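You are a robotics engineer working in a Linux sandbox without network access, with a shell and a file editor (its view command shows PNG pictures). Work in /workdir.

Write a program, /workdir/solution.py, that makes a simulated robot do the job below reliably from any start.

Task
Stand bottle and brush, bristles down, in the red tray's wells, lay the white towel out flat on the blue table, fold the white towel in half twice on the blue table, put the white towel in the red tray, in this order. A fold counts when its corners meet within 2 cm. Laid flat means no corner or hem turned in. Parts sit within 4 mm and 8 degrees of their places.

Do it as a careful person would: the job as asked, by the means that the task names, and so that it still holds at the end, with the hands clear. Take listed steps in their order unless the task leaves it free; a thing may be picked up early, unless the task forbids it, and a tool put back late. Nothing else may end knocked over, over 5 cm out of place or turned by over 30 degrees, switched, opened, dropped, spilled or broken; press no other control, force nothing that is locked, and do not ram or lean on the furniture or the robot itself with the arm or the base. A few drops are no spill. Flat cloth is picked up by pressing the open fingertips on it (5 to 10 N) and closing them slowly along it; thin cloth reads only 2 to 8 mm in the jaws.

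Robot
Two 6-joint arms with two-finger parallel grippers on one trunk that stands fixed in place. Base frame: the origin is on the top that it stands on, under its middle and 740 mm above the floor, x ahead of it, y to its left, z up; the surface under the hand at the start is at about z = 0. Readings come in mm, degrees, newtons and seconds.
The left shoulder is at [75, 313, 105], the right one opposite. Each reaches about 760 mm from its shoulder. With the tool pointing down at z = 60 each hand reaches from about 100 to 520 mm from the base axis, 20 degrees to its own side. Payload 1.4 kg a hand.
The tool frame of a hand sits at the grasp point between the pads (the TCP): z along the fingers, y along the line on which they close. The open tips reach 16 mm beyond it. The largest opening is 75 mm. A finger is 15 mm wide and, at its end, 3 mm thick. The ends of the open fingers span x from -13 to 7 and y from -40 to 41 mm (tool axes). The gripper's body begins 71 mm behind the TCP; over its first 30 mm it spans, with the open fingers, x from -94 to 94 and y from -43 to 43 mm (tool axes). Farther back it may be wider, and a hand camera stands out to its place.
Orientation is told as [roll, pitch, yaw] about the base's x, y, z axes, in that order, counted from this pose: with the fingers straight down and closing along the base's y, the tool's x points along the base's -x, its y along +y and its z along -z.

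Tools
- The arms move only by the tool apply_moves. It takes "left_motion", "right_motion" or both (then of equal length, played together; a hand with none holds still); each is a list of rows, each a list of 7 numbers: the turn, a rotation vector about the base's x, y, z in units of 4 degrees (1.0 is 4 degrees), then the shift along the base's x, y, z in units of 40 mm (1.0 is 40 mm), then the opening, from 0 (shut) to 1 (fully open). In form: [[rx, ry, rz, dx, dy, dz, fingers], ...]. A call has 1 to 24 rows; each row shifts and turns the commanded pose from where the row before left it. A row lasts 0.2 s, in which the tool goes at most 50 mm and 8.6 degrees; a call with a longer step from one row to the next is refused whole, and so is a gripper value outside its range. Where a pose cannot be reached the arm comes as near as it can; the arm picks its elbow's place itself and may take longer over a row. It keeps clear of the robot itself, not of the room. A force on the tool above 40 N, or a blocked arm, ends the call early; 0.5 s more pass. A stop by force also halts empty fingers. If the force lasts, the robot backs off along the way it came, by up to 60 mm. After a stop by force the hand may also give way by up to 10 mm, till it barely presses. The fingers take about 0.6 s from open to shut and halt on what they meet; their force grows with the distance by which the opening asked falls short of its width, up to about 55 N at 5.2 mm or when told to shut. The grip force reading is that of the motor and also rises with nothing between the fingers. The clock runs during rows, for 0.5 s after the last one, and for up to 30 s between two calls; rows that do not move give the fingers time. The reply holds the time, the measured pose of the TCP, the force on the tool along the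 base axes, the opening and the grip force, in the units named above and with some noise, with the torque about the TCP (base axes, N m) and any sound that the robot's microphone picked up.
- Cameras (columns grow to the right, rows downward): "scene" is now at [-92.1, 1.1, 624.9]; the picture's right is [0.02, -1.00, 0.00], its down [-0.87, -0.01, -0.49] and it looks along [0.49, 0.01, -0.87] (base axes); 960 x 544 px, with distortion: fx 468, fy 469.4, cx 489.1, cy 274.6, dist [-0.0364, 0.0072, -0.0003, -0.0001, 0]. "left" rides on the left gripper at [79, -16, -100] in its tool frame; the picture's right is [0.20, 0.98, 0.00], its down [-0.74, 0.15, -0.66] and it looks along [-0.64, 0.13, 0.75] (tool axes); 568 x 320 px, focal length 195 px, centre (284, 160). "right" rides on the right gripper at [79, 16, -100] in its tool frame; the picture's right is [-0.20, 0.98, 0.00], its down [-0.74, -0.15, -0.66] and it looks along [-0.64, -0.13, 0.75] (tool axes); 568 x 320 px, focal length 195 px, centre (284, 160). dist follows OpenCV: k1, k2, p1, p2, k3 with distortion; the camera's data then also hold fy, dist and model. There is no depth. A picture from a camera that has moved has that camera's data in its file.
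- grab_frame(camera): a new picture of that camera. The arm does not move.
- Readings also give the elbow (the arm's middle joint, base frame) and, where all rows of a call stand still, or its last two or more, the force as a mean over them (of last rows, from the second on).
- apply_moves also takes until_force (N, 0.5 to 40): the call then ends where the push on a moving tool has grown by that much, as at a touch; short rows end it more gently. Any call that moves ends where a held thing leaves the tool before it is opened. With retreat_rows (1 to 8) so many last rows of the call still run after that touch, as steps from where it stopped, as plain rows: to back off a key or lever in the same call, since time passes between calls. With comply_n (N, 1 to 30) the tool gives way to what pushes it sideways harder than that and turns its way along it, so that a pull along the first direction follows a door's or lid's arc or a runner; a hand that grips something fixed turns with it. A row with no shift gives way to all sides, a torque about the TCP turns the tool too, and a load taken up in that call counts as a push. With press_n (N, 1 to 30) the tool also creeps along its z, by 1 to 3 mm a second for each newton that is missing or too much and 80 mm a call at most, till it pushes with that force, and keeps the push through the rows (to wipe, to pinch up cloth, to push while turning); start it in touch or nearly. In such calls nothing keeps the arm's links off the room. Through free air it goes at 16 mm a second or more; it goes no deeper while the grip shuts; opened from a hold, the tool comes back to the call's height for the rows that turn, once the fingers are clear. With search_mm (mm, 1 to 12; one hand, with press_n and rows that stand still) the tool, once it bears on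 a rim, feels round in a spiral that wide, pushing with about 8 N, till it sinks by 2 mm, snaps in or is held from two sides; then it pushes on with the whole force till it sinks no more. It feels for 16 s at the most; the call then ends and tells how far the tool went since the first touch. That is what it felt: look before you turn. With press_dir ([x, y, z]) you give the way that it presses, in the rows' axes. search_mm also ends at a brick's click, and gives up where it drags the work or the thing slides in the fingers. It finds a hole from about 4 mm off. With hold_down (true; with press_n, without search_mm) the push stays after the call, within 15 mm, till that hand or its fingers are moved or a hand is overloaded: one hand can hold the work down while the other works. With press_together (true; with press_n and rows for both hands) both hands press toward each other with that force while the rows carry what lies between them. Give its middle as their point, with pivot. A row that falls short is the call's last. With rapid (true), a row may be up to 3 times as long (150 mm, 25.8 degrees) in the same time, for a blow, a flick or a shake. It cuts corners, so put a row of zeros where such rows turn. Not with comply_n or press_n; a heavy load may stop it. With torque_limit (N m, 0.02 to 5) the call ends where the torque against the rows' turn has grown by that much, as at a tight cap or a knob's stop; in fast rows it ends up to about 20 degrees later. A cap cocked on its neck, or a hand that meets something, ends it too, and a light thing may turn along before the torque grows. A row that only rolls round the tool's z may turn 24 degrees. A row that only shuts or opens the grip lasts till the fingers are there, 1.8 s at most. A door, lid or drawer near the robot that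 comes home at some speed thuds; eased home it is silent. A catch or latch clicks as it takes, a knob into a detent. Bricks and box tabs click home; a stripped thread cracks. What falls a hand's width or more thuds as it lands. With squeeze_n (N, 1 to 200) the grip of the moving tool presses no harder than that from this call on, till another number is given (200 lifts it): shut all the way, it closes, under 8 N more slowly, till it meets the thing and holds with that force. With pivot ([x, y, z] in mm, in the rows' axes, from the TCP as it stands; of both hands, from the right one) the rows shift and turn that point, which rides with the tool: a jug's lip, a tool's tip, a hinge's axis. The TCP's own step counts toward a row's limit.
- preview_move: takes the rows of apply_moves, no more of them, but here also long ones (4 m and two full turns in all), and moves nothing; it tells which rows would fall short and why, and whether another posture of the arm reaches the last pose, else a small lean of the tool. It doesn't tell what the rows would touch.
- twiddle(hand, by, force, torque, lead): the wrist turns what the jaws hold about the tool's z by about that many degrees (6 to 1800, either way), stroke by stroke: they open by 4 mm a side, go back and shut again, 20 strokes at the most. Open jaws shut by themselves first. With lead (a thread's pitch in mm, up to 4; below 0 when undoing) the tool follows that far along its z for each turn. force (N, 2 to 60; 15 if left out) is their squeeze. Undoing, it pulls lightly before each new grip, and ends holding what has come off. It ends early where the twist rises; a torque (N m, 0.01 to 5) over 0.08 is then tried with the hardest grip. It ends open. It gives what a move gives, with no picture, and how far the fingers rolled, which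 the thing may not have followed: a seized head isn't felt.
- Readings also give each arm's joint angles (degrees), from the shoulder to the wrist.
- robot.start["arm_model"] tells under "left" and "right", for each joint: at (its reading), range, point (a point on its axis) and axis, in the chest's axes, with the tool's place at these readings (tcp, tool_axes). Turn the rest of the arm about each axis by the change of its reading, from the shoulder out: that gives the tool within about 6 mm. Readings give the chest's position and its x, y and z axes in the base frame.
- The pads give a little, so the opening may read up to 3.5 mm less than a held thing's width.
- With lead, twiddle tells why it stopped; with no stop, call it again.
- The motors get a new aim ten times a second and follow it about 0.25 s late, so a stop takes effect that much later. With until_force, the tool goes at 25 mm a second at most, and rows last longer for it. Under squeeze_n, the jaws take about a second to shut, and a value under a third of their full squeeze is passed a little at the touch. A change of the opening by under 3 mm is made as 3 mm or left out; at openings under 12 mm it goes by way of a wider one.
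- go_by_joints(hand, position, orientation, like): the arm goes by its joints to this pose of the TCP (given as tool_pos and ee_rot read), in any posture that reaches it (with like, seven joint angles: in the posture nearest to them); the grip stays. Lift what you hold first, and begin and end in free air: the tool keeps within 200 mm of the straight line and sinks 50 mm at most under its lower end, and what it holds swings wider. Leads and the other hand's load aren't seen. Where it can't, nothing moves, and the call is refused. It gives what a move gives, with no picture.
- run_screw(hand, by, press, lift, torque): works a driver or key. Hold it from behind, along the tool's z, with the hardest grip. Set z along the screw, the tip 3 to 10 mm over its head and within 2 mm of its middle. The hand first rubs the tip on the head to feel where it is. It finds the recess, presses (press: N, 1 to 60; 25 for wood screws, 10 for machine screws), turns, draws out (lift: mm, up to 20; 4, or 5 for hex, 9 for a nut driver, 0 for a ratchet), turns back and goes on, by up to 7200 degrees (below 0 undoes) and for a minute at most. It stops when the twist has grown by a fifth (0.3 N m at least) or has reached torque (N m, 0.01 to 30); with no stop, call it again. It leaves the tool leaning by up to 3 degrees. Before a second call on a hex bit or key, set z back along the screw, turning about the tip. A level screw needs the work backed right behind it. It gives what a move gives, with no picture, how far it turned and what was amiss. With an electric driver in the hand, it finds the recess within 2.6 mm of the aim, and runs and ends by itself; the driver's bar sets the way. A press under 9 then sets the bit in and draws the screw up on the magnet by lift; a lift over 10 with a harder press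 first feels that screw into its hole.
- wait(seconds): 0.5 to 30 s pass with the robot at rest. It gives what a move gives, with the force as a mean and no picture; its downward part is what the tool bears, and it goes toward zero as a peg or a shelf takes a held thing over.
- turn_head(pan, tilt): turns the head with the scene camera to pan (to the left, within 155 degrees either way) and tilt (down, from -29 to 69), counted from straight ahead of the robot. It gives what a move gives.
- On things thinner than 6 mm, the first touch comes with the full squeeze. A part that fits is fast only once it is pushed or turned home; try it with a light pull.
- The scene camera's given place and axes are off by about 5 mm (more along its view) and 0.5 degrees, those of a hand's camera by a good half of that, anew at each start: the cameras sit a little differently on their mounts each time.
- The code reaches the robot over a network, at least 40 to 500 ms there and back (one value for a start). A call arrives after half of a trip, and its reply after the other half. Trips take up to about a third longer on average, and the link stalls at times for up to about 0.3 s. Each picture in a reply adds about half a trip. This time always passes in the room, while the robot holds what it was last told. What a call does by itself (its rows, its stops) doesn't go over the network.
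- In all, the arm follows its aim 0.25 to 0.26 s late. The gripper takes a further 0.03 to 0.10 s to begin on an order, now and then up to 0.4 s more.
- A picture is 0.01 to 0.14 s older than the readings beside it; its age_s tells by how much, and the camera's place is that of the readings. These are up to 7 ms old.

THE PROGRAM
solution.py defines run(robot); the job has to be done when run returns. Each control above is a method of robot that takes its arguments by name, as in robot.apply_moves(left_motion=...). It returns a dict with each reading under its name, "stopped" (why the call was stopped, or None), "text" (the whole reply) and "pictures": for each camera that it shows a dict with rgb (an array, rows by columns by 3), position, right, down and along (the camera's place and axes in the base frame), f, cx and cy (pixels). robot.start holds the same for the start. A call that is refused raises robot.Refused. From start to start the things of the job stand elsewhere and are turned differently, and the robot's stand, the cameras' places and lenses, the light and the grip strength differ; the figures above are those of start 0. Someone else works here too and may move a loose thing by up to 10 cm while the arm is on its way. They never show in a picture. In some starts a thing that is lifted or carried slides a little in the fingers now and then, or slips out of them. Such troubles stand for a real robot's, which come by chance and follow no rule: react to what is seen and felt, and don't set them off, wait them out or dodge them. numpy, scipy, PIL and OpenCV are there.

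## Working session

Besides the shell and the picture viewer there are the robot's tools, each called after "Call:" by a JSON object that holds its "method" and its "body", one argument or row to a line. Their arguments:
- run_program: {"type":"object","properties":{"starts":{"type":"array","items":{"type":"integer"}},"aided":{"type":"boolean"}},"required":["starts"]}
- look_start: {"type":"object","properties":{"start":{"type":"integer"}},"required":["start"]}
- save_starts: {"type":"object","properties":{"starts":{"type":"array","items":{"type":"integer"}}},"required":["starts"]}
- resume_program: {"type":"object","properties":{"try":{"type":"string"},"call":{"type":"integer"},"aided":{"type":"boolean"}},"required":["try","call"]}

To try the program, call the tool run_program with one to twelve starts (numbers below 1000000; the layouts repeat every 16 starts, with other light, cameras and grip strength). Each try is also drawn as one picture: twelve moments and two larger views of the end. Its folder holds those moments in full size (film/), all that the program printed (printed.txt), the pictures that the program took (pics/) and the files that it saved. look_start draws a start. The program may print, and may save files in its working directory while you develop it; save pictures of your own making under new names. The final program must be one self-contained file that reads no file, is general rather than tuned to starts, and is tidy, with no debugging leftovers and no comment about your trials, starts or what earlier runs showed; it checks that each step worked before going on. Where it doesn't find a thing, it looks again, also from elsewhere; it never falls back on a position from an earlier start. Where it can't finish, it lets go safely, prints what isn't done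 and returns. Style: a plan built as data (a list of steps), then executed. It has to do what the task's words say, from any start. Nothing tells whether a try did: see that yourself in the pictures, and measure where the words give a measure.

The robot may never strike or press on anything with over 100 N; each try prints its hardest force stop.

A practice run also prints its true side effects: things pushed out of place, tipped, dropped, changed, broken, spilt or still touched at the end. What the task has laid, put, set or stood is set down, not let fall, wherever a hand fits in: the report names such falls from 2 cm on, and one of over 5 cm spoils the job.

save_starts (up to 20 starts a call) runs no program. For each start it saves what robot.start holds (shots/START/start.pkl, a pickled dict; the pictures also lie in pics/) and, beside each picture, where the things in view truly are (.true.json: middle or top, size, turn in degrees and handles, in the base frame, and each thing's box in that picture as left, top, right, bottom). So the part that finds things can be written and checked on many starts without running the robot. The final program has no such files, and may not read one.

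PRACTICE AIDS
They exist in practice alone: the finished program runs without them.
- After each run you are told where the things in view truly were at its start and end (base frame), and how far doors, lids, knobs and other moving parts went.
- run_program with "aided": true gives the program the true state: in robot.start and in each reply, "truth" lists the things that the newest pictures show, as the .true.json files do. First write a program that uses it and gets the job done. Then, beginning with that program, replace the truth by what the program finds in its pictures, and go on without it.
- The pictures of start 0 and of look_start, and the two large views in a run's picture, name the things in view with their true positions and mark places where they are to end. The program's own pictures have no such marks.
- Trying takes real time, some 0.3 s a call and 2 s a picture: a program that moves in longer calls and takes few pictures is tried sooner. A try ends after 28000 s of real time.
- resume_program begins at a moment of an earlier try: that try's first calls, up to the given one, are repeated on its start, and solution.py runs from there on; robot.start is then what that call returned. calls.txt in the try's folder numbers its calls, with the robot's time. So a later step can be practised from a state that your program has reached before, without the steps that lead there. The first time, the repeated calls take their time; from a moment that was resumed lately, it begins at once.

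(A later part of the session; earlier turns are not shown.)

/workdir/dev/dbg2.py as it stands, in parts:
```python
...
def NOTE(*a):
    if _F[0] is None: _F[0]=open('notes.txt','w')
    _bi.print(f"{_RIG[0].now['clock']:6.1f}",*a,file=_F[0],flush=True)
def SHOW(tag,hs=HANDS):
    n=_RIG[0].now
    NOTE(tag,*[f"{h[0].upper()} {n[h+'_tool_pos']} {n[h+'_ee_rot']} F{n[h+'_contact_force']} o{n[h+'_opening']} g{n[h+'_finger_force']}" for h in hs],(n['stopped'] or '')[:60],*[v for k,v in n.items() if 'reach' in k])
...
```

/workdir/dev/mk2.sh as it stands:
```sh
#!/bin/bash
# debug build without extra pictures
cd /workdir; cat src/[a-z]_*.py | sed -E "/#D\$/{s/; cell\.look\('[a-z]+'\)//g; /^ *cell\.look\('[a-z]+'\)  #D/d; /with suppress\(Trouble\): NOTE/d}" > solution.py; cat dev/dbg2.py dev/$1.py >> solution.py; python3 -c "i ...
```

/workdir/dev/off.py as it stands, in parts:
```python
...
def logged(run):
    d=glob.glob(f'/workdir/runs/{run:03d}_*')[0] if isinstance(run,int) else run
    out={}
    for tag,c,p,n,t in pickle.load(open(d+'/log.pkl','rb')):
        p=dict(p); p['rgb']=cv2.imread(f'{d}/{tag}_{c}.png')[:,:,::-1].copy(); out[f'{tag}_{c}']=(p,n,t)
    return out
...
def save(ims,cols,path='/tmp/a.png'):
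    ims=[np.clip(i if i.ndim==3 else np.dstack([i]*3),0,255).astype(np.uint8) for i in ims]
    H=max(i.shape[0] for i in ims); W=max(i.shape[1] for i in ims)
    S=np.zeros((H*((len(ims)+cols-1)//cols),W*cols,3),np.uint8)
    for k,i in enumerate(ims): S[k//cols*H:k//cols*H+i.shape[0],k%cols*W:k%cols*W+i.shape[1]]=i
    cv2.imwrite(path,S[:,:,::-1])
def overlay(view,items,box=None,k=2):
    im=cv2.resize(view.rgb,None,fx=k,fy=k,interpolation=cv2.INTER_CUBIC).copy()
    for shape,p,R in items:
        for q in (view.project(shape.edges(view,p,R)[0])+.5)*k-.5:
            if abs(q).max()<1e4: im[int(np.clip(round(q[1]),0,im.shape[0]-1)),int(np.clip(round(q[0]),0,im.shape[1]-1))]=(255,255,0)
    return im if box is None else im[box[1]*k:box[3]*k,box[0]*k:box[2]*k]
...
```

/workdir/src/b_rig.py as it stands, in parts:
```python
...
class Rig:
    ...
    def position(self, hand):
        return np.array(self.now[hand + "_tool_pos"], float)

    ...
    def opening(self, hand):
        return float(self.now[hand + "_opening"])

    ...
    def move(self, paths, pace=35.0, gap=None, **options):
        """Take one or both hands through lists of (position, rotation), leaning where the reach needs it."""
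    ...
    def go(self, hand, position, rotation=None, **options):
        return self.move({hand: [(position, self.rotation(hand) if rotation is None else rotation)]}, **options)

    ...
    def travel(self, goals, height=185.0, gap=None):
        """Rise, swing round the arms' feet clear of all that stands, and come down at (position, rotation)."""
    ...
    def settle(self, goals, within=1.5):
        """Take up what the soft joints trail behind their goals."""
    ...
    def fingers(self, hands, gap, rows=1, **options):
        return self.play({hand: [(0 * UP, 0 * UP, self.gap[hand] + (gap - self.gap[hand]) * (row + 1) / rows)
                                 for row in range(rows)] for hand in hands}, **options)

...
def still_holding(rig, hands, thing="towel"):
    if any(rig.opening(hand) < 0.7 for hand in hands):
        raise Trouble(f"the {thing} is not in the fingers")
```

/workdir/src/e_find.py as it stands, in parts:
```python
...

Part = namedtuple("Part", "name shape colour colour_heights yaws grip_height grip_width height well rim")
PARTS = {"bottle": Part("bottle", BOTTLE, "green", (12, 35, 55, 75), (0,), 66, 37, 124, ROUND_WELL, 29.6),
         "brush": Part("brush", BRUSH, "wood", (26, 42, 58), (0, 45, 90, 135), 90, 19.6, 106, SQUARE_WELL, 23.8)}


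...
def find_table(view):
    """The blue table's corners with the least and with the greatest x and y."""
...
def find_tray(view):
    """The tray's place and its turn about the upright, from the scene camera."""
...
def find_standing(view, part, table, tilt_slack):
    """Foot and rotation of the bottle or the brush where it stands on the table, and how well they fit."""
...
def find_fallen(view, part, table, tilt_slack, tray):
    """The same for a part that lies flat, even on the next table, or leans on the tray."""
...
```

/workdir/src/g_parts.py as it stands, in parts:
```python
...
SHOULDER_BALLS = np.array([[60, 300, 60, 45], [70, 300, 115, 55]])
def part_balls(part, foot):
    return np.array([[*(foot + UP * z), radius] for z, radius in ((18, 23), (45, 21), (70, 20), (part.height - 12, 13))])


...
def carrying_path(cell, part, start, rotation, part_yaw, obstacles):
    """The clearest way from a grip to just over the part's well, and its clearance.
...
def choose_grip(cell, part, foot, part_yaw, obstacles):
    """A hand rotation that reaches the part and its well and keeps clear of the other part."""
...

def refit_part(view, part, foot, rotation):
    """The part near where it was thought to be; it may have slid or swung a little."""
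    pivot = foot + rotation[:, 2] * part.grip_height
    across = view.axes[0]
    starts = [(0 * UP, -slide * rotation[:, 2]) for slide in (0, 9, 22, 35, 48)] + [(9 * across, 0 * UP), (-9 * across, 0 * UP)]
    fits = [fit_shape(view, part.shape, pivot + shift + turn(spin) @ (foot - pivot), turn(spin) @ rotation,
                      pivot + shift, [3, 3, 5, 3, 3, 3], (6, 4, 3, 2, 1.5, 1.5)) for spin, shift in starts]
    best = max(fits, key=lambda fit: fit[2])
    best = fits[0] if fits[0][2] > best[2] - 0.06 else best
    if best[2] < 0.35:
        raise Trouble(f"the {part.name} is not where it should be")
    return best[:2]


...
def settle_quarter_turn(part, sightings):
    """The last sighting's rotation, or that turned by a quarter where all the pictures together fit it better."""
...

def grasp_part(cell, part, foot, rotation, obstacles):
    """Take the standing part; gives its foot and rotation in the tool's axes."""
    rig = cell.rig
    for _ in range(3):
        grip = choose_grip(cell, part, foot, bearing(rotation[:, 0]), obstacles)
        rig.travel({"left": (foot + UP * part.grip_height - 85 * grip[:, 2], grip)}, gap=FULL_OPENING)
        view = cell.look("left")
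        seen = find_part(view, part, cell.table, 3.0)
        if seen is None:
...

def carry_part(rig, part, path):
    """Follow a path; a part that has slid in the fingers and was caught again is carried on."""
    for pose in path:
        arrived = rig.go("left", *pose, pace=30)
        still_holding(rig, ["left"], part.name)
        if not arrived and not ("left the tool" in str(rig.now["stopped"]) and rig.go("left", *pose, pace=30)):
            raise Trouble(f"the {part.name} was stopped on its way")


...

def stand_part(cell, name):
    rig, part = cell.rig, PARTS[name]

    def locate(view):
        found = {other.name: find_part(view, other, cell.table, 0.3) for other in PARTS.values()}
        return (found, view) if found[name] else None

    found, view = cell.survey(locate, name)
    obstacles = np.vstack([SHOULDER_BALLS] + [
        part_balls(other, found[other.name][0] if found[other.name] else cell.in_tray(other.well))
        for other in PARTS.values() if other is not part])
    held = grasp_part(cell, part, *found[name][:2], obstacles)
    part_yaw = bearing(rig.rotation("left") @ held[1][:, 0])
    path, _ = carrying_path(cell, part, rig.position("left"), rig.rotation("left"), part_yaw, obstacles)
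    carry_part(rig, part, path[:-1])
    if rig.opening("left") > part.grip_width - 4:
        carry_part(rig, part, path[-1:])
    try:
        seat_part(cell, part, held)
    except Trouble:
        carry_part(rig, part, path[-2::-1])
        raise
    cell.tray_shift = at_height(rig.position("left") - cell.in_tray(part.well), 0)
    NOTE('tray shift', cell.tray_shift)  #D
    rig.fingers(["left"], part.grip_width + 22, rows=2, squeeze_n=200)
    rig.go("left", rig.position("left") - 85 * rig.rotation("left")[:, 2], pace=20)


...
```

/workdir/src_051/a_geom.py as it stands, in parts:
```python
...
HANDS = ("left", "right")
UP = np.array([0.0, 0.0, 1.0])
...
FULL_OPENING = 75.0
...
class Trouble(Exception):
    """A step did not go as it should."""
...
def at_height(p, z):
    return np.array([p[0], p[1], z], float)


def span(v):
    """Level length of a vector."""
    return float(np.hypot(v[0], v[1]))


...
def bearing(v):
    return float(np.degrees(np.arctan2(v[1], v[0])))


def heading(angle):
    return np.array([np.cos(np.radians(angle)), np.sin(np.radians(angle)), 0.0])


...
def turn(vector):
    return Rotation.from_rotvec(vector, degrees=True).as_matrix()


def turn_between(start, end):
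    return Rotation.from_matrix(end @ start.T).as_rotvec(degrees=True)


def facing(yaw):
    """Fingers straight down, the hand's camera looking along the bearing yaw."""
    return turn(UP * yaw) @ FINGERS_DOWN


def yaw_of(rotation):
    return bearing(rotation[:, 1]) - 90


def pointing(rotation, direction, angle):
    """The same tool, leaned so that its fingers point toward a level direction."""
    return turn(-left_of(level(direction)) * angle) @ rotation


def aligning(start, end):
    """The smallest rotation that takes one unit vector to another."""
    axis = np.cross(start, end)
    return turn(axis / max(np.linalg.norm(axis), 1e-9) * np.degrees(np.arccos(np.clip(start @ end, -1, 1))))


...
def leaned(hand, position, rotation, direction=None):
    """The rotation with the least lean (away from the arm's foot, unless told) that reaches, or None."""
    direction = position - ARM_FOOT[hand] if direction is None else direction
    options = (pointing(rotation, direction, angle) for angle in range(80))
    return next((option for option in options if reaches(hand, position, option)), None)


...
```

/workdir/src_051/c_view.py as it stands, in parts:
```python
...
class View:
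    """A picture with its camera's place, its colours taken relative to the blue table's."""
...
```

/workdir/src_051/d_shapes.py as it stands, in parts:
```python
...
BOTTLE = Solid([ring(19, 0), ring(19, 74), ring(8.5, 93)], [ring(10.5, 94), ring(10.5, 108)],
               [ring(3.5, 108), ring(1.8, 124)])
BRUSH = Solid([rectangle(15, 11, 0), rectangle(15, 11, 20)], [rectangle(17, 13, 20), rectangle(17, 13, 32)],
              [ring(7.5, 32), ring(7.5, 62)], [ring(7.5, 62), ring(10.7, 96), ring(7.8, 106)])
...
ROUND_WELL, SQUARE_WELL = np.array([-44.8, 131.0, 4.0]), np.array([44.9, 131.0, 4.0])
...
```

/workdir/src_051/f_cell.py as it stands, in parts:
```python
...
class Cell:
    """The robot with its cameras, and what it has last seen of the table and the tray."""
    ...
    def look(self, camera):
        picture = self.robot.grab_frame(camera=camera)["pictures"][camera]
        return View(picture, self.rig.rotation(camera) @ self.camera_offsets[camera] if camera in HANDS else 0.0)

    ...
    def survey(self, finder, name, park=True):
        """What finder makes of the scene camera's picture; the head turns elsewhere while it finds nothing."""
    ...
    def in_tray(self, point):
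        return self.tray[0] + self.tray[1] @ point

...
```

```bash
cd /workdir && python3 - <<'E'
def sub(f,a,b,n=1):
    s=open(f).read(); assert s.count(a)>=1,(f,a); open(f,'w').write(s.replace(a,b) if n==0 else s.replace(a,b,n))
e='src/e_find.py'
sub(e,'''Part = namedtuple("Part", "name shape colour colour_heights yaws grip_height grip_width height well rim")
PARTS = {"bottle": Part("bottle", BOTTLE, "green", (12, 35, 55, 75), (0,), 66, 37, 124, ROUND_WELL, 29.6),
         "brush": Part("brush", BRUSH, "wood", (26, 42, 58), (0, 45, 90, 135), 90, 19.6, 106, SQUARE_WELL, 23.8)}
''','''# top is the height and the width at which a part is taken when it has fallen over.
Part = namedtuple("Part", "name shape colour colour_heights yaws grip_height grip_width top height well rim")
PARTS = {"bottle": Part("bottle", BOTTLE, "green", (12, 35, 55, 75), (0,), 66, 37, (102, 21), 124, ROUND_WELL, 29.6),
         "brush": Part("brush", BRUSH, "wood", (26, 42, 58), (0, 45, 90, 135), 90, 19.6, (95, 20), 106, SQUARE_WELL, 23.8)}
''')
g='src/g_parts.py'
sub(g,'''def refit_part(view, part, foot, rotation):
    """The part near where it was thought to be; it may have slid or swung a little."""
''','''def grip_from_above(foot, axis, top):
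    """A hand rotation that closes across a fallen part's top and reaches on to above its foot."""
    points, options = (foot + axis * top, foot + UP * (top + 40)), []
    for yaw in bearing(axis), bearing(-axis):
        rotations = [leaned("left", point, pointing(facing(yaw), heading(yaw), 8)) for point in points]
        if all(rotation is not None for rotation in rotations):
            options.append(rotations[0])
    if not options:
        raise Trouble("it lies out of reach")
    return min(options, key=lambda rotation: rotation[2, 2])


def find_part(cell, view, part, tilt_slack):
    """Foot and rotation of a part, whether it stands or has fallen."""
    standing = find_standing(view, part, cell.table, tilt_slack)
    fallen = None if standing and standing[2] > 0.65 else find_fallen(view, part, cell.table, tilt_slack, cell.tray)
    best = fallen if fallen and (not standing or fallen[2] > standing[2] + 0.06) else standing
    NOTE('find', part.name, standing and round(standing[2], 2), fallen and (round(fallen[2], 2), fallen[0], fallen[1][:, 2] * 100))  #D
    return best and best[:2]


def has_fallen(foot, rotation):
    return rotation[2, 2] < 0.97 or foot[2] > 20


def refit_part(view, part, foot, rotation, swings=()):
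    """The part near where it was thought to be; it may have slid a little, or swung by one of these turns."""
''')
sub(g,'''    starts = [(0 * UP, -slide * rotation[:, 2]) for slide in (0, 9, 22, 35, 48)] + [(9 * across, 0 * UP), (-9 * across, 0 * UP)]
''','''    starts = [(0 * UP, -slide * rotation[:, 2]) for slide in (0, 9, 22, 35, 48)]
    starts += [(0 * UP, 9 * across), (0 * UP, -9 * across)][:0] + [(swing, 0 * UP) for swing in (9 * across, -9 * across, *swings)]
'''.replace("[(0 * UP, 9 * across), (0 * UP, -9 * across)][:0] + ",""))
s=open(g).read()
a=s.index('def grasp_part('); b=s.index('def carry_part(')
s=s[:a]+'''def approach_part(cell, part, foot, rotation, obstacles):
    """Hover before the part until the hand's camera finds it where it was expected; gives that sighting."""
    for _ in range(4):
        if has_fallen(foot, rotation):
            grip, height, back, gap = grip_from_above(foot, rotation[:, 2], part.top[0]), part.top[0], 125, 42
        else:
            grip = choose_grip(cell, part, foot, bearing(rotation[:, 0]), obstacles)
            height, back, gap = part.grip_height, 85, FULL_OPENING
        cell.rig.travel({"left": (foot + rotation[:, 2] * height - back * grip[:, 2], grip)}, gap=gap)
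        view = cell.look("left")
        seen = find_part(cell, view, part, 3.0)
        if seen is None:
            break
        if span(seen[0] - foot) < 30 and seen[1][:, 2] @ rotation[:, 2] > 0.9 and has_fallen(*seen) == has_fallen(foot, rotation):
            return view, *seen
        foot, rotation = seen
    raise Trouble(f"the {part.name} is no longer there")


def straddle_part(cell, part, sighting, above=0.0):
    """Bring the open fingers squarely to both sides of the part; gives its foot and rotation."""
    rig, sightings = cell.rig, [sighting]
    for _ in range(5):
        _, foot, rotation = sightings[-1]
        axis, point = rotation[:, 2], foot + rotation[:, 2] * part.grip_height + above * UP
        closing = rig.rotation("left")[:, 1]
        miss = rig.rotation("left").T @ (point - rig.position("left"))
        NOTE('straddle', miss, round(closing @ axis, 2))  #D
        if np.all(abs(miss) < ([2.5, 1.5, 2.5] if above else [3.5, 1.5, 4])) and abs(closing @ axis) < 0.05:
            break
        square = np.cross(np.cross(axis, closing), axis)
        rig.go("left", point, aligning(closing, square / np.linalg.norm(square)) @ rig.rotation("left"), pace=20)
        rig.settle({"left": point}, 1.0)
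        view = cell.look("left")
        sightings.append((view, *refit_part(view, part, foot, rotation)))
    return sightings[-1][1], settle_quarter_turn(part, sightings)


def swing_upright(cell, part, rotation):
    """Raise a fallen part by its top, so lightly held that it swings down under the fingers; gives its foot and rotation."""
    rig, axis = cell.rig, rotation[:, 2]
    rig.fingers(["left"], 0, rows=8, squeeze_n=3)
    start, tool = rig.position("left"), rig.rotation("left")
    raising = turn_between(np.eye(3), aligning(axis, UP))
    easing = turn_between(tool, pointing(facing(yaw_of(tool)), heading(yaw_of(tool)), 20))
    path = [(start + (turn(share * raising) @ axis - axis) * part.grip_height + UP * share * 10, turn(share * easing) @ tool)
            for share in np.arange(1, 7) / 6]
    rig.move({"left": path + [(path[-1][0] + 30 * UP, path[-1][1])]}, pace=10)
    SHOW('swung', ['left'])  #D
    rig.fingers(["left"], 0, rows=4, squeeze_n=200)
    still_holding(rig, ["left"], part.name)
    rotation = rig.rotation("left") @ tool.T @ rotation
    raising = turn_between(np.eye(3), aligning(rotation[:, 2], UP))
    foot, rotation = refit_part(cell.look("left"), part, rig.position("left") - UP * part.grip_height, turn(raising) @ rotation,
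                                [-share * raising for share in (0.15, 0.3, 0.45, 0.6)])
    NOTE('hangs', foot, rotation[:, 2] * 100)  #D
    if rotation[2, 2] < 0.8:
        raise Trouble(f"the {part.name} does not hang straight")
    return foot, rotation


def grasp_part(cell, part, sighting):
    """Take the part, upright; gives the part with the grip that holds it, and its foot and rotation in the tool's axes."""
    rig = cell.rig
    if has_fallen(*sighting[1:]):
        part = part._replace(grip_height=part.top[0], grip_width=part.top[1])
        foot, rotation = swing_upright(cell, part, straddle_part(cell, part, sighting, above=2.0)[1])
    else:
        foot, rotation = straddle_part(cell, part, sighting)
        rig.fingers(["left"], part.grip_width + 12)
        rig.fingers(["left"], 0, rows=4, squeeze_n=200)
        rig.fingers(["left"], 0, rows=3)
        if abs(rig.opening("left") - part.grip_width) > 3:
            raise Trouble(f"the {part.name} does not sit straight in the fingers")
        foot, rotation = refit_part(cell.look("left"), part, foot, rotation)
    return part, (rig.rotation("left").T @ (foot - rig.position("left")), rig.rotation("left").T @ rotation)


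'''+s[b:]
a=s.index('def stand_part('); b=s.index('    carry_part(rig, part, path[:-1])')
s=s[:a]+'''def stand_part(cell, name):
    rig, part = cell.rig, PARTS[name]
    other, = (other for other in PARTS.values() if other is not part)

    def locate(view):
        found = find_part(cell, view, part, 0.3)
        return found and (found, find_standing(view, other, cell.table, 0.3))

    found, standing = cell.survey(locate, name)
    obstacles = np.vstack([SHOULDER_BALLS, part_balls(other, standing[0] if standing else cell.in_tray(other.well))])
    part, held = grasp_part(cell, part, approach_part(cell, part, *found, obstacles))
    path, _ = carrying_path(cell, part, at_height(rig.position("left"), part.grip_height), rig.rotation("left"),
                            bearing(rig.rotation("left") @ held[1][:, 0]), obstacles)
'''+s[b:]
open(g,'w').write(s)
E
sed -n '/^def refit_part/,/^def refit_tray/p' src/g_parts.py; bash dev/mk2.sh p11
```

```text
def refit_part(view, part, foot, rotation, swings=()):
    """The part near where it was thought to be; it may have slid a little, or swung by one of these turns."""
    pivot = foot + rotation[:, 2] * part.grip_height
    across = view.axes[0]
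    starts = [(0 * UP, -slide * rotation[:, 2]) for slide in (0, 9, 22, 35, 48)]
    starts += [(swing, 0 * UP) for swing in (9 * across, -9 * across, *swings)]
    fits = [fit_shape(view, part.shape, pivot + shift + turn(spin) @ (foot - pivot), turn(spin) @ rotation,
                      pivot + shift, [3, 3, 5, 3, 3, 3], (6, 4, 3, 2, 1.5, 1.5)) for spin, shift in starts]
    best = max(fits, key=lambda fit: fit[2])
    best = fits[0] if fits[0][2] > best[2] - 0.06 else best
    if best[2] < 0.35:
        raise Trouble(f"the {part.name} is not where it should be")
    return best[:2]


def refit_tray(cell, view, last):
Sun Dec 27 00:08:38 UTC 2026
```

Call:
{"method": "resume_program", "body": {
  "try": "052_start126",
  "call": 29,
  "aided": true
}}

```text
start 126: the program crashed; ended at 45 s after 0 calls; force stops 0; side effects: none; picture: runs/053_start126/film.png
truly, at the start (base frame, mm): green spotter bottle middle [414.0, 442.0, 62.0], turned -119.0 degrees; tamping brush middle [508.0, 315.0, 53.0], turned 20.0 degrees; white towel middle [238.0, -129.0, 9.0], its own corners [[279.0, -212.0, 9.0], [391.0, 60.0, 18.0], [83.0, -36.0, 3.0], [138.0, -321.0, 3.0]], 67% lying open; blue table top [265.0, 60.0, 0.0], turned -90.0 degrees; red tray top [265.0, 218.0, 4.0], turned 90.0 degrees; red carpet disc middle [291.0, -520.0, 24.0], turned 90.0 degrees; red tray middle [265.0, 250.0, 18.0], turned 90.0 degrees; blue carpet disc middle [237.0, -520.0, 24.0], turned 90.0 degrees; disc stand middle [210.0, -520.0, 9.0], turned 90.0 degrees; green carpet disc middle [183.0, -520.0, 24.0], turned 90.0 degrees; collecting vial middle [300.0, -615.0, 28.0], turned 90.0 degrees; yellow carpet disc middle [129.0, -520.0, 24.0], turned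 90.0 degrees; collecting vial middle [248.0, -615.0, 28.0], turned 90.0 degrees; clear press plate middle [165.0, 880.0, 20.0], turned 90.0 degrees; clear press plate middle [255.0, 880.0, 20.0], turned 90.0 degrees; plate board middle [165.0, 880.0, 9.0], turned 90.0 degrees
truly, at the end (base frame, mm): green spotter bottle middle [352.0, 484.0, 19.0], turned -125.0 degrees; tamping brush middle [508.0, 315.0, 53.0], turned 20.0 degrees; white towel middle [238.0, -129.0, 9.0], its own corners [[279.0, -212.0, 9.0], [391.0, 60.0, 18.0], [83.0, -36.0, 3.0], [138.0, -321.0, 3.0]], 67% lying open; blue table top [265.0, 60.0, 0.0], turned -90.0 degrees; red tray top [265.0, 218.0, 4.0], turned 90.0 degrees; leaflet middle [-109.0, -820.0, 133.0], turned 90.0 degrees; white extractor lid middle [65.0, -695.0, 21.0], turned 90.0 degrees; residue extractor middle [222.0, -810.0, 46.0], turned 90.0 degrees; collecting vial middle [196.0, -615.0, 28.0], turned 90.0 degrees; plate board middle [165.0, 880.0, 9.0], turned 90.0 degrees; collecting vial middle [248.0, -615.0, 28.0], turned 90.0 degrees; green carpet disc middle [183.0, -520.0, 24.0], turned 90.0 degrees; clear press plate middle [255.0, 880.0, 20.0], turned 90.0 degrees; collecting vial middle [300.0, -615.0, 28.0], turned 90.0 degrees; disc stand middle [210.0, -520.0, 9.0], turned 90.0 degrees; blue carpet disc middle [237.0, -520.0, 24.0], turned 90.0 degrees
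Traceback (most recent call last):
  File "solution.py", line 1539, in run
    cell, index, tries_left = Cell(robot), 0, [step.tries for step in PLAN]
                              ~~~~^^^^^^^
  File "solution.py", line 566, in __init__
    self.camera_offsets = {hand: camera_offset(View(robot.start["pictures"][hand]), self.rig.position(hand),
                                                    ~~~~~~~~~~~~~~~~~~~~~~~^^^^^^
KeyError: 'left'
```

```bash
cd /workdir && cat > dev/pres.py <<'E'

_cinit=Cell.__init__
def _cinit2(self,robot):
    pics=robot.start.setdefault('pictures',{})
    for h in HANDS:
        if h not in pics: pics[h]=robot.grab_frame(camera=h)['pictures'][h]
    _cinit(self,robot)
Cell.__init__=_cinit2
E
(cat dev/pres.py; echo "PLAN[1:]=[]; PLAN[0]=PLAN[0]._replace(tries=2)") > dev/p12.py; (cat dev/pres.py; echo "PLAN[:]=[PLAN[1]._replace(tries=2)]") > dev/p13.py; bash dev/mk2.sh p12
```

```text
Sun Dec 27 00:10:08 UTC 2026
```

Call:
{"method": "resume_program", "body": {
  "try": "052_start126",
  "call": 29,
  "aided": true
}}

```text
start 126: the program ran to its end; ended at 139 s after 64 calls; force stops 0; side effects: none; picture: runs/054_start126/film.png
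truly, at the start (base frame, mm): green spotter bottle middle [414.0, 442.0, 62.0], turned -119.0 degrees; tamping brush middle [508.0, 315.0, 53.0], turned 20.0 degrees; white towel middle [238.0, -129.0, 9.0], its own corners [[279.0, -212.0, 9.0], [391.0, 60.0, 18.0], [83.0, -36.0, 3.0], [138.0, -321.0, 3.0]], 67% lying open; blue table top [265.0, 60.0, 0.0], turned -90.0 degrees; red tray top [265.0, 218.0, 4.0], turned 90.0 degrees; red carpet disc middle [291.0, -520.0, 24.0], turned 90.0 degrees; red tray middle [265.0, 250.0, 18.0], turned 90.0 degrees; blue carpet disc middle [237.0, -520.0, 24.0], turned 90.0 degrees; disc stand middle [210.0, -520.0, 9.0], turned 90.0 degrees; green carpet disc middle [183.0, -520.0, 24.0], turned 90.0 degrees; collecting vial middle [300.0, -615.0, 28.0], turned 90.0 degrees; yellow carpet disc middle [129.0, -520.0, 24.0], turned 90.0 degrees; collecting vial middle [248.0, -615.0, 28.0], turned 90.0 degrees; clear press plate middle [165.0, 880.0, 20.0], turned 90.0 degrees; clear press plate middle [255.0, 880.0, 20.0], turned 90.0 degrees; plate board middle [165.0, 880.0, 9.0], turned 90.0 degrees
truly, at the end (base frame, mm): green spotter bottle middle [220.0, 381.0, 66.0], turned -131.0 degrees; tamping brush middle [508.0, 315.0, 53.0], turned 20.0 degrees; white towel middle [238.0, -129.0, 9.0], its own corners [[279.0, -212.0, 9.0], [391.0, 60.0, 18.0], [83.0, -36.0, 3.0], [138.0, -321.0, 3.0]], 67% lying open; blue table top [265.0, 60.0, 0.0], turned -90.0 degrees; red tray top [265.0, 218.0, 4.0], turned 90.0 degrees; leaflet middle [-109.0, -820.0, 133.0], turned 90.0 degrees; white extractor lid middle [65.0, -695.0, 21.0], turned 90.0 degrees; residue extractor middle [222.0, -810.0, 46.0], turned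 90.0 degrees; collecting vial middle [196.0, -615.0, 28.0], turned 90.0 degrees; collecting vial middle [248.0, -615.0, 28.0], turned 90.0 degrees; green carpet disc middle [183.0, -520.0, 24.0], turned 90.0 degrees; collecting vial middle [300.0, -615.0, 28.0], turned 90.0 degrees; disc stand middle [210.0, -520.0, 9.0], turned 90.0 degrees; blue carpet disc middle [237.0, -520.0, 24.0], turned 90.0 degrees; red carpet disc middle [291.0, -520.0, 24.0], turned 90.0 degrees
```

```bash
cd /workdir && d=$(ls -d runs/* | tail -1); echo $d; cut -c1-200 $d/notes.txt; cut -c1-150 $d/trace.txt
```

```text
runs/054_start126
  44.4 STEP <lambda>
  44.4 look 000 scene  [352.0, 484.0, 19.0] yaw -125.0 tilt 90
  44.4 find bottle None (0.79, array([397.9, 458.6,  16.3]), array([-81.7,  57.7,  -0.3]))
  54.9 look 001 left  [352.0, 484.0, 19.0] yaw -125.0 tilt 90
  54.9 find bottle None (0.7, array([351.3, 503.1,  14.6]), array([ 88.8, -45.9,   2.7]))
  58.1 look 002 left  [352.0, 484.0, 19.0] yaw -125.0 tilt 90
  58.1 find bottle None (0.82, array([406.1, 450.6,  13.2]), array([-83.4,  41.2,  36.7]))
  62.7 look 003 left  [352.0, 484.0, 19.0] yaw -125.0 tilt 90
  62.7 find bottle 0.51 (0.68, array([416.5, 467.1,  19.6]), array([-89.3,  44.9,  -3.3]))
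  62.7 straddle [ 14.9  14.3 154.3] 0.01
  67.0 look 004 left  [354.0, 484.0, 19.0] yaw -129.0 tilt 90
  67.0 straddle [2.8 2.2 1. ] 0.09
  72.9 look 005 left  [354.0, 484.0, 19.0] yaw -129.0 tilt 90
  72.9 straddle [ 5.6  0.9 -1.5] 0.01
  78.8 look 006 left  [354.0, 484.0, 19.0] yaw -129.0 tilt 90
  78.8 straddle [ 6.2  0.7 -3.3] -0.01
  84.9 look 007 left  [354.0, 484.0, 19.0] yaw -129.0 tilt 90
  84.9 straddle [ 1.3 -1.6 -3.4] 0.0
  90.8 look 008 left  [354.0, 484.0, 19.0] yaw -129.0 tilt 90
  90.8 quarter [3.38]
 100.0 swung L [401.6, 471.5, 166.4] [0.0, -19.3, -31.2] F[-4.5, -2.3, -4.2] o21.5 g3.5 
 101.7 look 009 left  [423.0, 452.0, 122.0] yaw -135.0 tilt 22
 101.7 hangs [451.6 445.2  79.7] [-45.5  24.9  85.5]
 109.4 look 010 left  [233.0, 372.0, 103.0] yaw -129.0 tilt 23
 109.4 tray fit 0.56 13.4
 109.4 seat bottle 0 False 53.1 [-36.9  19.2 -19.5] [11.8 25.8  0. ] 0.0
 116.6 look 011 left  [228.0, 384.0, 96.0] yaw -131.0 tilt 3
 116.6 tray fit 0.6 10.2
 116.6 seat bottle 0 False 37.5 [-6.3 -6.3 -3.9] [-2.1  0.6  0. ] 0.0
 119.7 look 012 left  [222.0, 379.0, 93.0] yaw -131.0 tilt 3
 119.7 tray fit 0.58 10.0
 119.7 seat bottle 0 False 33.3 [-0.3 -0.7  0.3] [-2.   0.2  0. ] 0.0
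 129.3 sunk 26.799999999999983
 129.3 tray shift [ -1.9 -10.    0. ]
 132.6 CHECK stand the bottle in its well
 137.9 look 013 scene  [220.0, 381.0, 66.0] yaw -131.0 tilt 0
 137.9 in well bottle [-0.6  1.2  0.4] 0.58
 137.9 STEP end
  54.9 L [297.1, 525.7, 146.4] [1.4, -7.9, -34.8] o42.0 rows 23   [352.0, 484.0, 19.0] yaw -125.0 tilt 90 tray [265.0, 250.0]
  58.1 L [425.3, 465.7, 138.2] [1.2, -9.9, -28.1] o42.0 rows 7   [352.0, 484.0, 19.0] yaw -125.0 tilt 90 tray [265.0, 250.0]
  62.7 L [308.2, 498.6, 172.2] [2.3, -8.9, -26.6] o42.0 rows 8   [352.0, 484.0, 19.0] yaw -125.0 tilt 90 tray [265.0, 250.0]
  66.0 L [325.8, 513.1, 23.1] [2.8, -9.0, -26.9] o42.0 rows 8   [354.0, 484.0, 19.0] yaw -129.0 tilt 90 tray [265.0, 250.0]
  67.0 L [325.5, 513.1, 18.7] [2.8, -9.0, -26.9] o42.0 rows 1   [354.0, 484.0, 19.0] yaw -129.0 tilt 90 tray [265.0, 250.0]
  68.8 L [326.2, 512.9, 18.7] [2.6, -9.2, -31.1] o42.0 rows 1   [354.0, 484.0, 19.0] yaw -129.0 tilt 90 tray [265.0, 250.0]
  69.8 L [326.1, 513.3, 18.5] [2.5, -9.4, -31.4] o42.0 rows 1   [354.0, 484.0, 19.0] yaw -129.0 tilt 90 tray [265.0, 250.0]
  70.9 L [326.1, 514.1, 18.8] [2.3, -10.1, -31.5] o42.0 rows 1   [354.0, 484.0, 19.0] yaw -129.0 tilt 90 tray [265.0, 250.0]
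  71.9 L [325.9, 514.6, 18.8] [2.1, -10.7, -31.5] o42.0 rows 1   [354.0, 484.0, 19.0] yaw -129.0 tilt 90 tray [265.0, 250.0]
  72.9 L [325.5, 515.0, 18.9] [2.0, -11.3, -31.4] o42.3 rows 1   [354.0, 484.0, 19.0] yaw -129.0 tilt 90 tray [265.0, 250.0]
  74.6 L [325.3, 515.5, 19.2] [1.9, -12.5, -32.3] o42.3 rows 1   [354.0, 484.0, 19.0] yaw -129.0 tilt 90 tray [265.0, 250.0]
  75.7 L [324.9, 516.3, 19.2] [1.8, -13.5, -32.5] o42.3 rows 1   [354.0, 484.0, 19.0] yaw -129.0 tilt 90 tray [265.0, 250.0]
  76.7 L [324.6, 516.8, 19.6] [1.9, -14.5, -32.8] o42.0 rows 1   [354.0, 484.0, 19.0] yaw -129.0 tilt 90 tray [265.0, 250.0]
  77.8 L [324.3, 517.1, 20.0] [2.2, -15.4, -32.9] o42.0 rows 1   [354.0, 484.0, 19.0] yaw -129.0 tilt 90 tray [265.0, 250.0]
  78.8 L [324.0, 517.6, 20.1] [2.2, -16.2, -32.9] o42.3 rows 1   [354.0, 484.0, 19.0] yaw -129.0 tilt 90 tray [265.0, 250.0]
  80.5 L [321.9, 520.7, 20.5] [2.3, -16.9, -32.6] o42.0 rows 1   [354.0, 484.0, 19.0] yaw -129.0 tilt 90 tray [265.0, 250.0]
  81.6 L [319.2, 525.1, 20.8] [2.5, -17.0, -32.4] o42.0 rows 1   [354.0, 484.0, 19.0] yaw -129.0 tilt 90 tray [265.0, 250.0]
  82.7 L [319.0, 524.9, 21.0] [3.0, -17.1, -32.5] o42.0 rows 1   [354.0, 484.0, 19.0] yaw -129.0 tilt 90 tray [265.0, 250.0]
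  83.8 L [318.8, 524.6, 21.2] [3.4, -17.2, -32.7] o42.0 rows 1   [354.0, 484.0, 19.0] yaw -129.0 tilt 90 tray [265.0, 250.0]
  84.9 L [318.6, 523.9, 21.4] [3.9, -17.1, -32.9] o42.0 rows 1   [354.0, 484.0, 19.0] yaw -129.0 tilt 90 tray [265.0, 250.0]
  86.5 L [312.1, 528.8, 21.7] [4.5, -15.0, -32.9] o42.0 rows 1   [354.0, 484.0, 19.0] yaw -129.0 tilt 90 tray [265.0, 250.0]
  87.6 L [301.5, 532.2, 20.8] [4.5, -11.3, -32.2] o41.8 rows 1   [354.0, 484.0, 19.0] yaw -129.0 tilt 90 tray [265.0, 250.0]
  88.7 L [301.2, 525.5, 19.8] [3.9, -8.9, -31.7] o42.0 rows 1   [354.0, 484.0, 19.0] yaw -129.0 tilt 90 tray [265.0, 250.0]
  89.8 L [313.8, 520.2, 20.2] [2.9, -8.4, -31.6] o42.0 rows 1   [354.0, 484.0, 19.0] yaw -129.0 tilt 90 tray [265.0, 250.0]
  90.8 L [316.6, 523.7, 25.3] [3.0, -8.5, -31.5] o42.0 rows 1   [354.0, 484.0, 19.0] yaw -129.0 tilt 90 tray [265.0, 250.0]
  94.8 L [316.3, 524.1, 25.4] [2.9, -8.5, -31.6] o22.0 rows 8 {'squeeze_n': 3}  [356.0, 486.0, 19.0] yaw -131.0 tilt 90 tray [265.0, 250.0]
 100.0 L [401.6, 471.5, 166.4] [0.0, -19.3, -31.2] o21.5 rows 22   [423.0, 452.0, 122.0] yaw -135.0 tilt 23 tray [265.0, 250.0]
 101.7 L [401.8, 471.2, 166.5] [0.0, -19.4, -31.2] o21.2 rows 4 {'squeeze_n': 200}  [423.0, 452.0, 122.0] yaw -135.0 tilt 22 tray [265.0, 250.0]
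 103.7 L [403.1, 471.3, 177.4] [0.7, -20.2, -31.5] o21.2 rows 1   [426.0, 452.0, 132.0] yaw -135.0 tilt 23 tray [265.0, 250.0]
 104.7 L [401.8, 470.1, 193.1] [3.2, -21.6, -32.4] o21.2 rows 1   [426.0, 452.0, 149.0] yaw -135.0 tilt 25 tray [265.0, 250.0]
 106.5 L [311.6, 426.2, 191.5] [0.7, -20.1, -29.2] o21.2 rows 4   [334.0, 408.0, 148.0] yaw -133.0 tilt 23 tray [265.0, 250.0]
 108.1 L [212.4, 391.8, 187.6] [4.6, -22.1, -25.9] o21.2 rows 4   [237.0, 378.0, 145.0] yaw -128.0 tilt 25 tray [265.0, 250.0]
 109.4 L [210.8, 386.8, 146.3] [0.5, -19.5, -25.2] o21.2 rows 2   [233.0, 372.0, 103.0] yaw -129.0 tilt 23 tray [265.0, 250.0]
 112.3 L [219.1, 383.1, 138.2] [2.8, 5.3, -24.9] o21.2 rows 5   [229.0, 382.0, 93.0] yaw -131.0 tilt 3 tray [265.0, 250.0]
 113.4 L [218.6, 384.1, 139.1] [2.7, 5.4, -24.8] o21.2 rows 1   [229.0, 382.0, 93.0] yaw -131.0 tilt 3 tray [265.0, 250.0]
 114.4 L [219.5, 385.3, 140.6] [2.8, 5.4, -24.8] o21.2 rows 1   [229.0, 383.0, 95.0] yaw -131.0 tilt 3 tray [265.0, 250.0]
 115.5 L [218.5, 385.5, 142.0] [2.7, 5.5, -24.8] o21.2 rows 1   [228.0, 384.0, 96.0] yaw -131.0 tilt 3 tray [265.0, 250.0]
 116.6 L [218.6, 385.6, 142.0] [2.7, 5.5, -24.8] o21.2 rows 1   [228.0, 384.0, 96.0] yaw -131.0 tilt 3 tray [265.0, 250.0]
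 118.6 L [213.2, 382.5, 139.7] [2.6, 5.6, -24.9] o21.2 rows 1   [222.0, 382.0, 94.0] yaw -131.0 tilt 3 tray [265.0, 250.0]
 119.7 L [212.8, 379.2, 138.3] [2.5, 5.7, -25.0] o21.2 rows 1   [222.0, 379.0, 93.0] yaw -131.0 tilt 3 tray [265.0, 250.0]
 121.7 L [212.8, 378.0, 138.7] [2.5, 5.7, -25.1] o21.2 rows 1   [222.0, 377.0, 93.0] yaw -131.0 tilt 3 tray [265.0, 250.0]
 124.2 L [211.6, 378.2, 115.5] [2.7, 5.7, -25.0] o21.2 rows 8 {'press_n': 5, 'press_dir': [0, 0, -1]}  [221.0, 378.0, 70.0] yaw -131.0 tilt 3 tray [26
 126.8 L [211.8, 378.4, 111.9] [3.1, 5.3, -25.0] o21.2 rows 8 {'press_n': 5, 'press_dir': [0, 0, -1]}  [221.0, 378.0, 67.0] yaw -131.0 tilt 3 tray [26
 129.3 L [211.8, 378.4, 111.9] [3.1, 5.4, -25.0] o21.2 rows 8 {'press_n': 5, 'press_dir': [0, 0, -1]}  [221.0, 378.0, 67.0] yaw -131.0 tilt 3 tray [26
 130.7 L [210.1, 378.9, 108.4] [3.2, 5.8, -25.0] o42.9 rows 2 {'squeeze_n': 200}  [220.0, 381.0, 66.0] yaw -131.0 tilt 0 tray [265.0, 250.0]
 132.6 L [217.3, 371.1, 188.0] [16.2, -5.1, -25.0] o42.9 rows 5   [220.0, 381.0, 66.0] yaw -131.0 tilt 0 tray [265.0, 250.0]
 137.9 L [47.3, 646.2, 193.3] [1.2, -13.2, 91.5] o42.9 rows 22   [220.0, 381.0, 66.0] yaw -131.0 tilt 0
```

```bash
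cd /workdir && python3 - <<'E'
exec(open('/workdir/dev/off.py').read())
L=logged('/workdir/runs/054_start126'); v0=View(L['000_scene'][0]); table=find_table(v0); tray=find_tray(v0); ims=[]; f=None
part=PARTS['bottle']._replace(grip_height=102)
for k in ('001_left','002_left','003_left','004_left','007_left','009_left'):
    v=View(L[k][0])
    f=find_fallen(v,part,table,3,tray)[:2] if k<'004' or k>'008' else refit_part(v,part,*f)
    print(k,f[0]+f[1][:,2]*102,f[1][:,2]*100,L[k][1]['left_tool_pos'])
    ims.append(overlay(v,[(BOTTLE,*f)],k=1))
save(ims,2)
E
```

```text
001_left [441.9 456.3  17.3] [ 88.8 -45.9   2.7] [297.1, 525.7, 146.4]
002_left [321.  492.7  50.6] [-83.4  41.2  36.7] [425.3, 465.7, 138.2]
003_left [325.4 512.9  16.1] [-89.3  44.9  -3.3] [308.2, 498.6, 172.2]
004_left [324.1 516.3  15.4] [-85.   52.2  -6.9] [325.5, 513.1, 18.7]
007_left [320.8 521.   18.7] [-85.   52.4  -5.4] [318.6, 523.9, 21.4]
009_left [597.3 425.8  13.6] [98.2 18.7 -1.8] [401.8, 471.2, 166.5]
```

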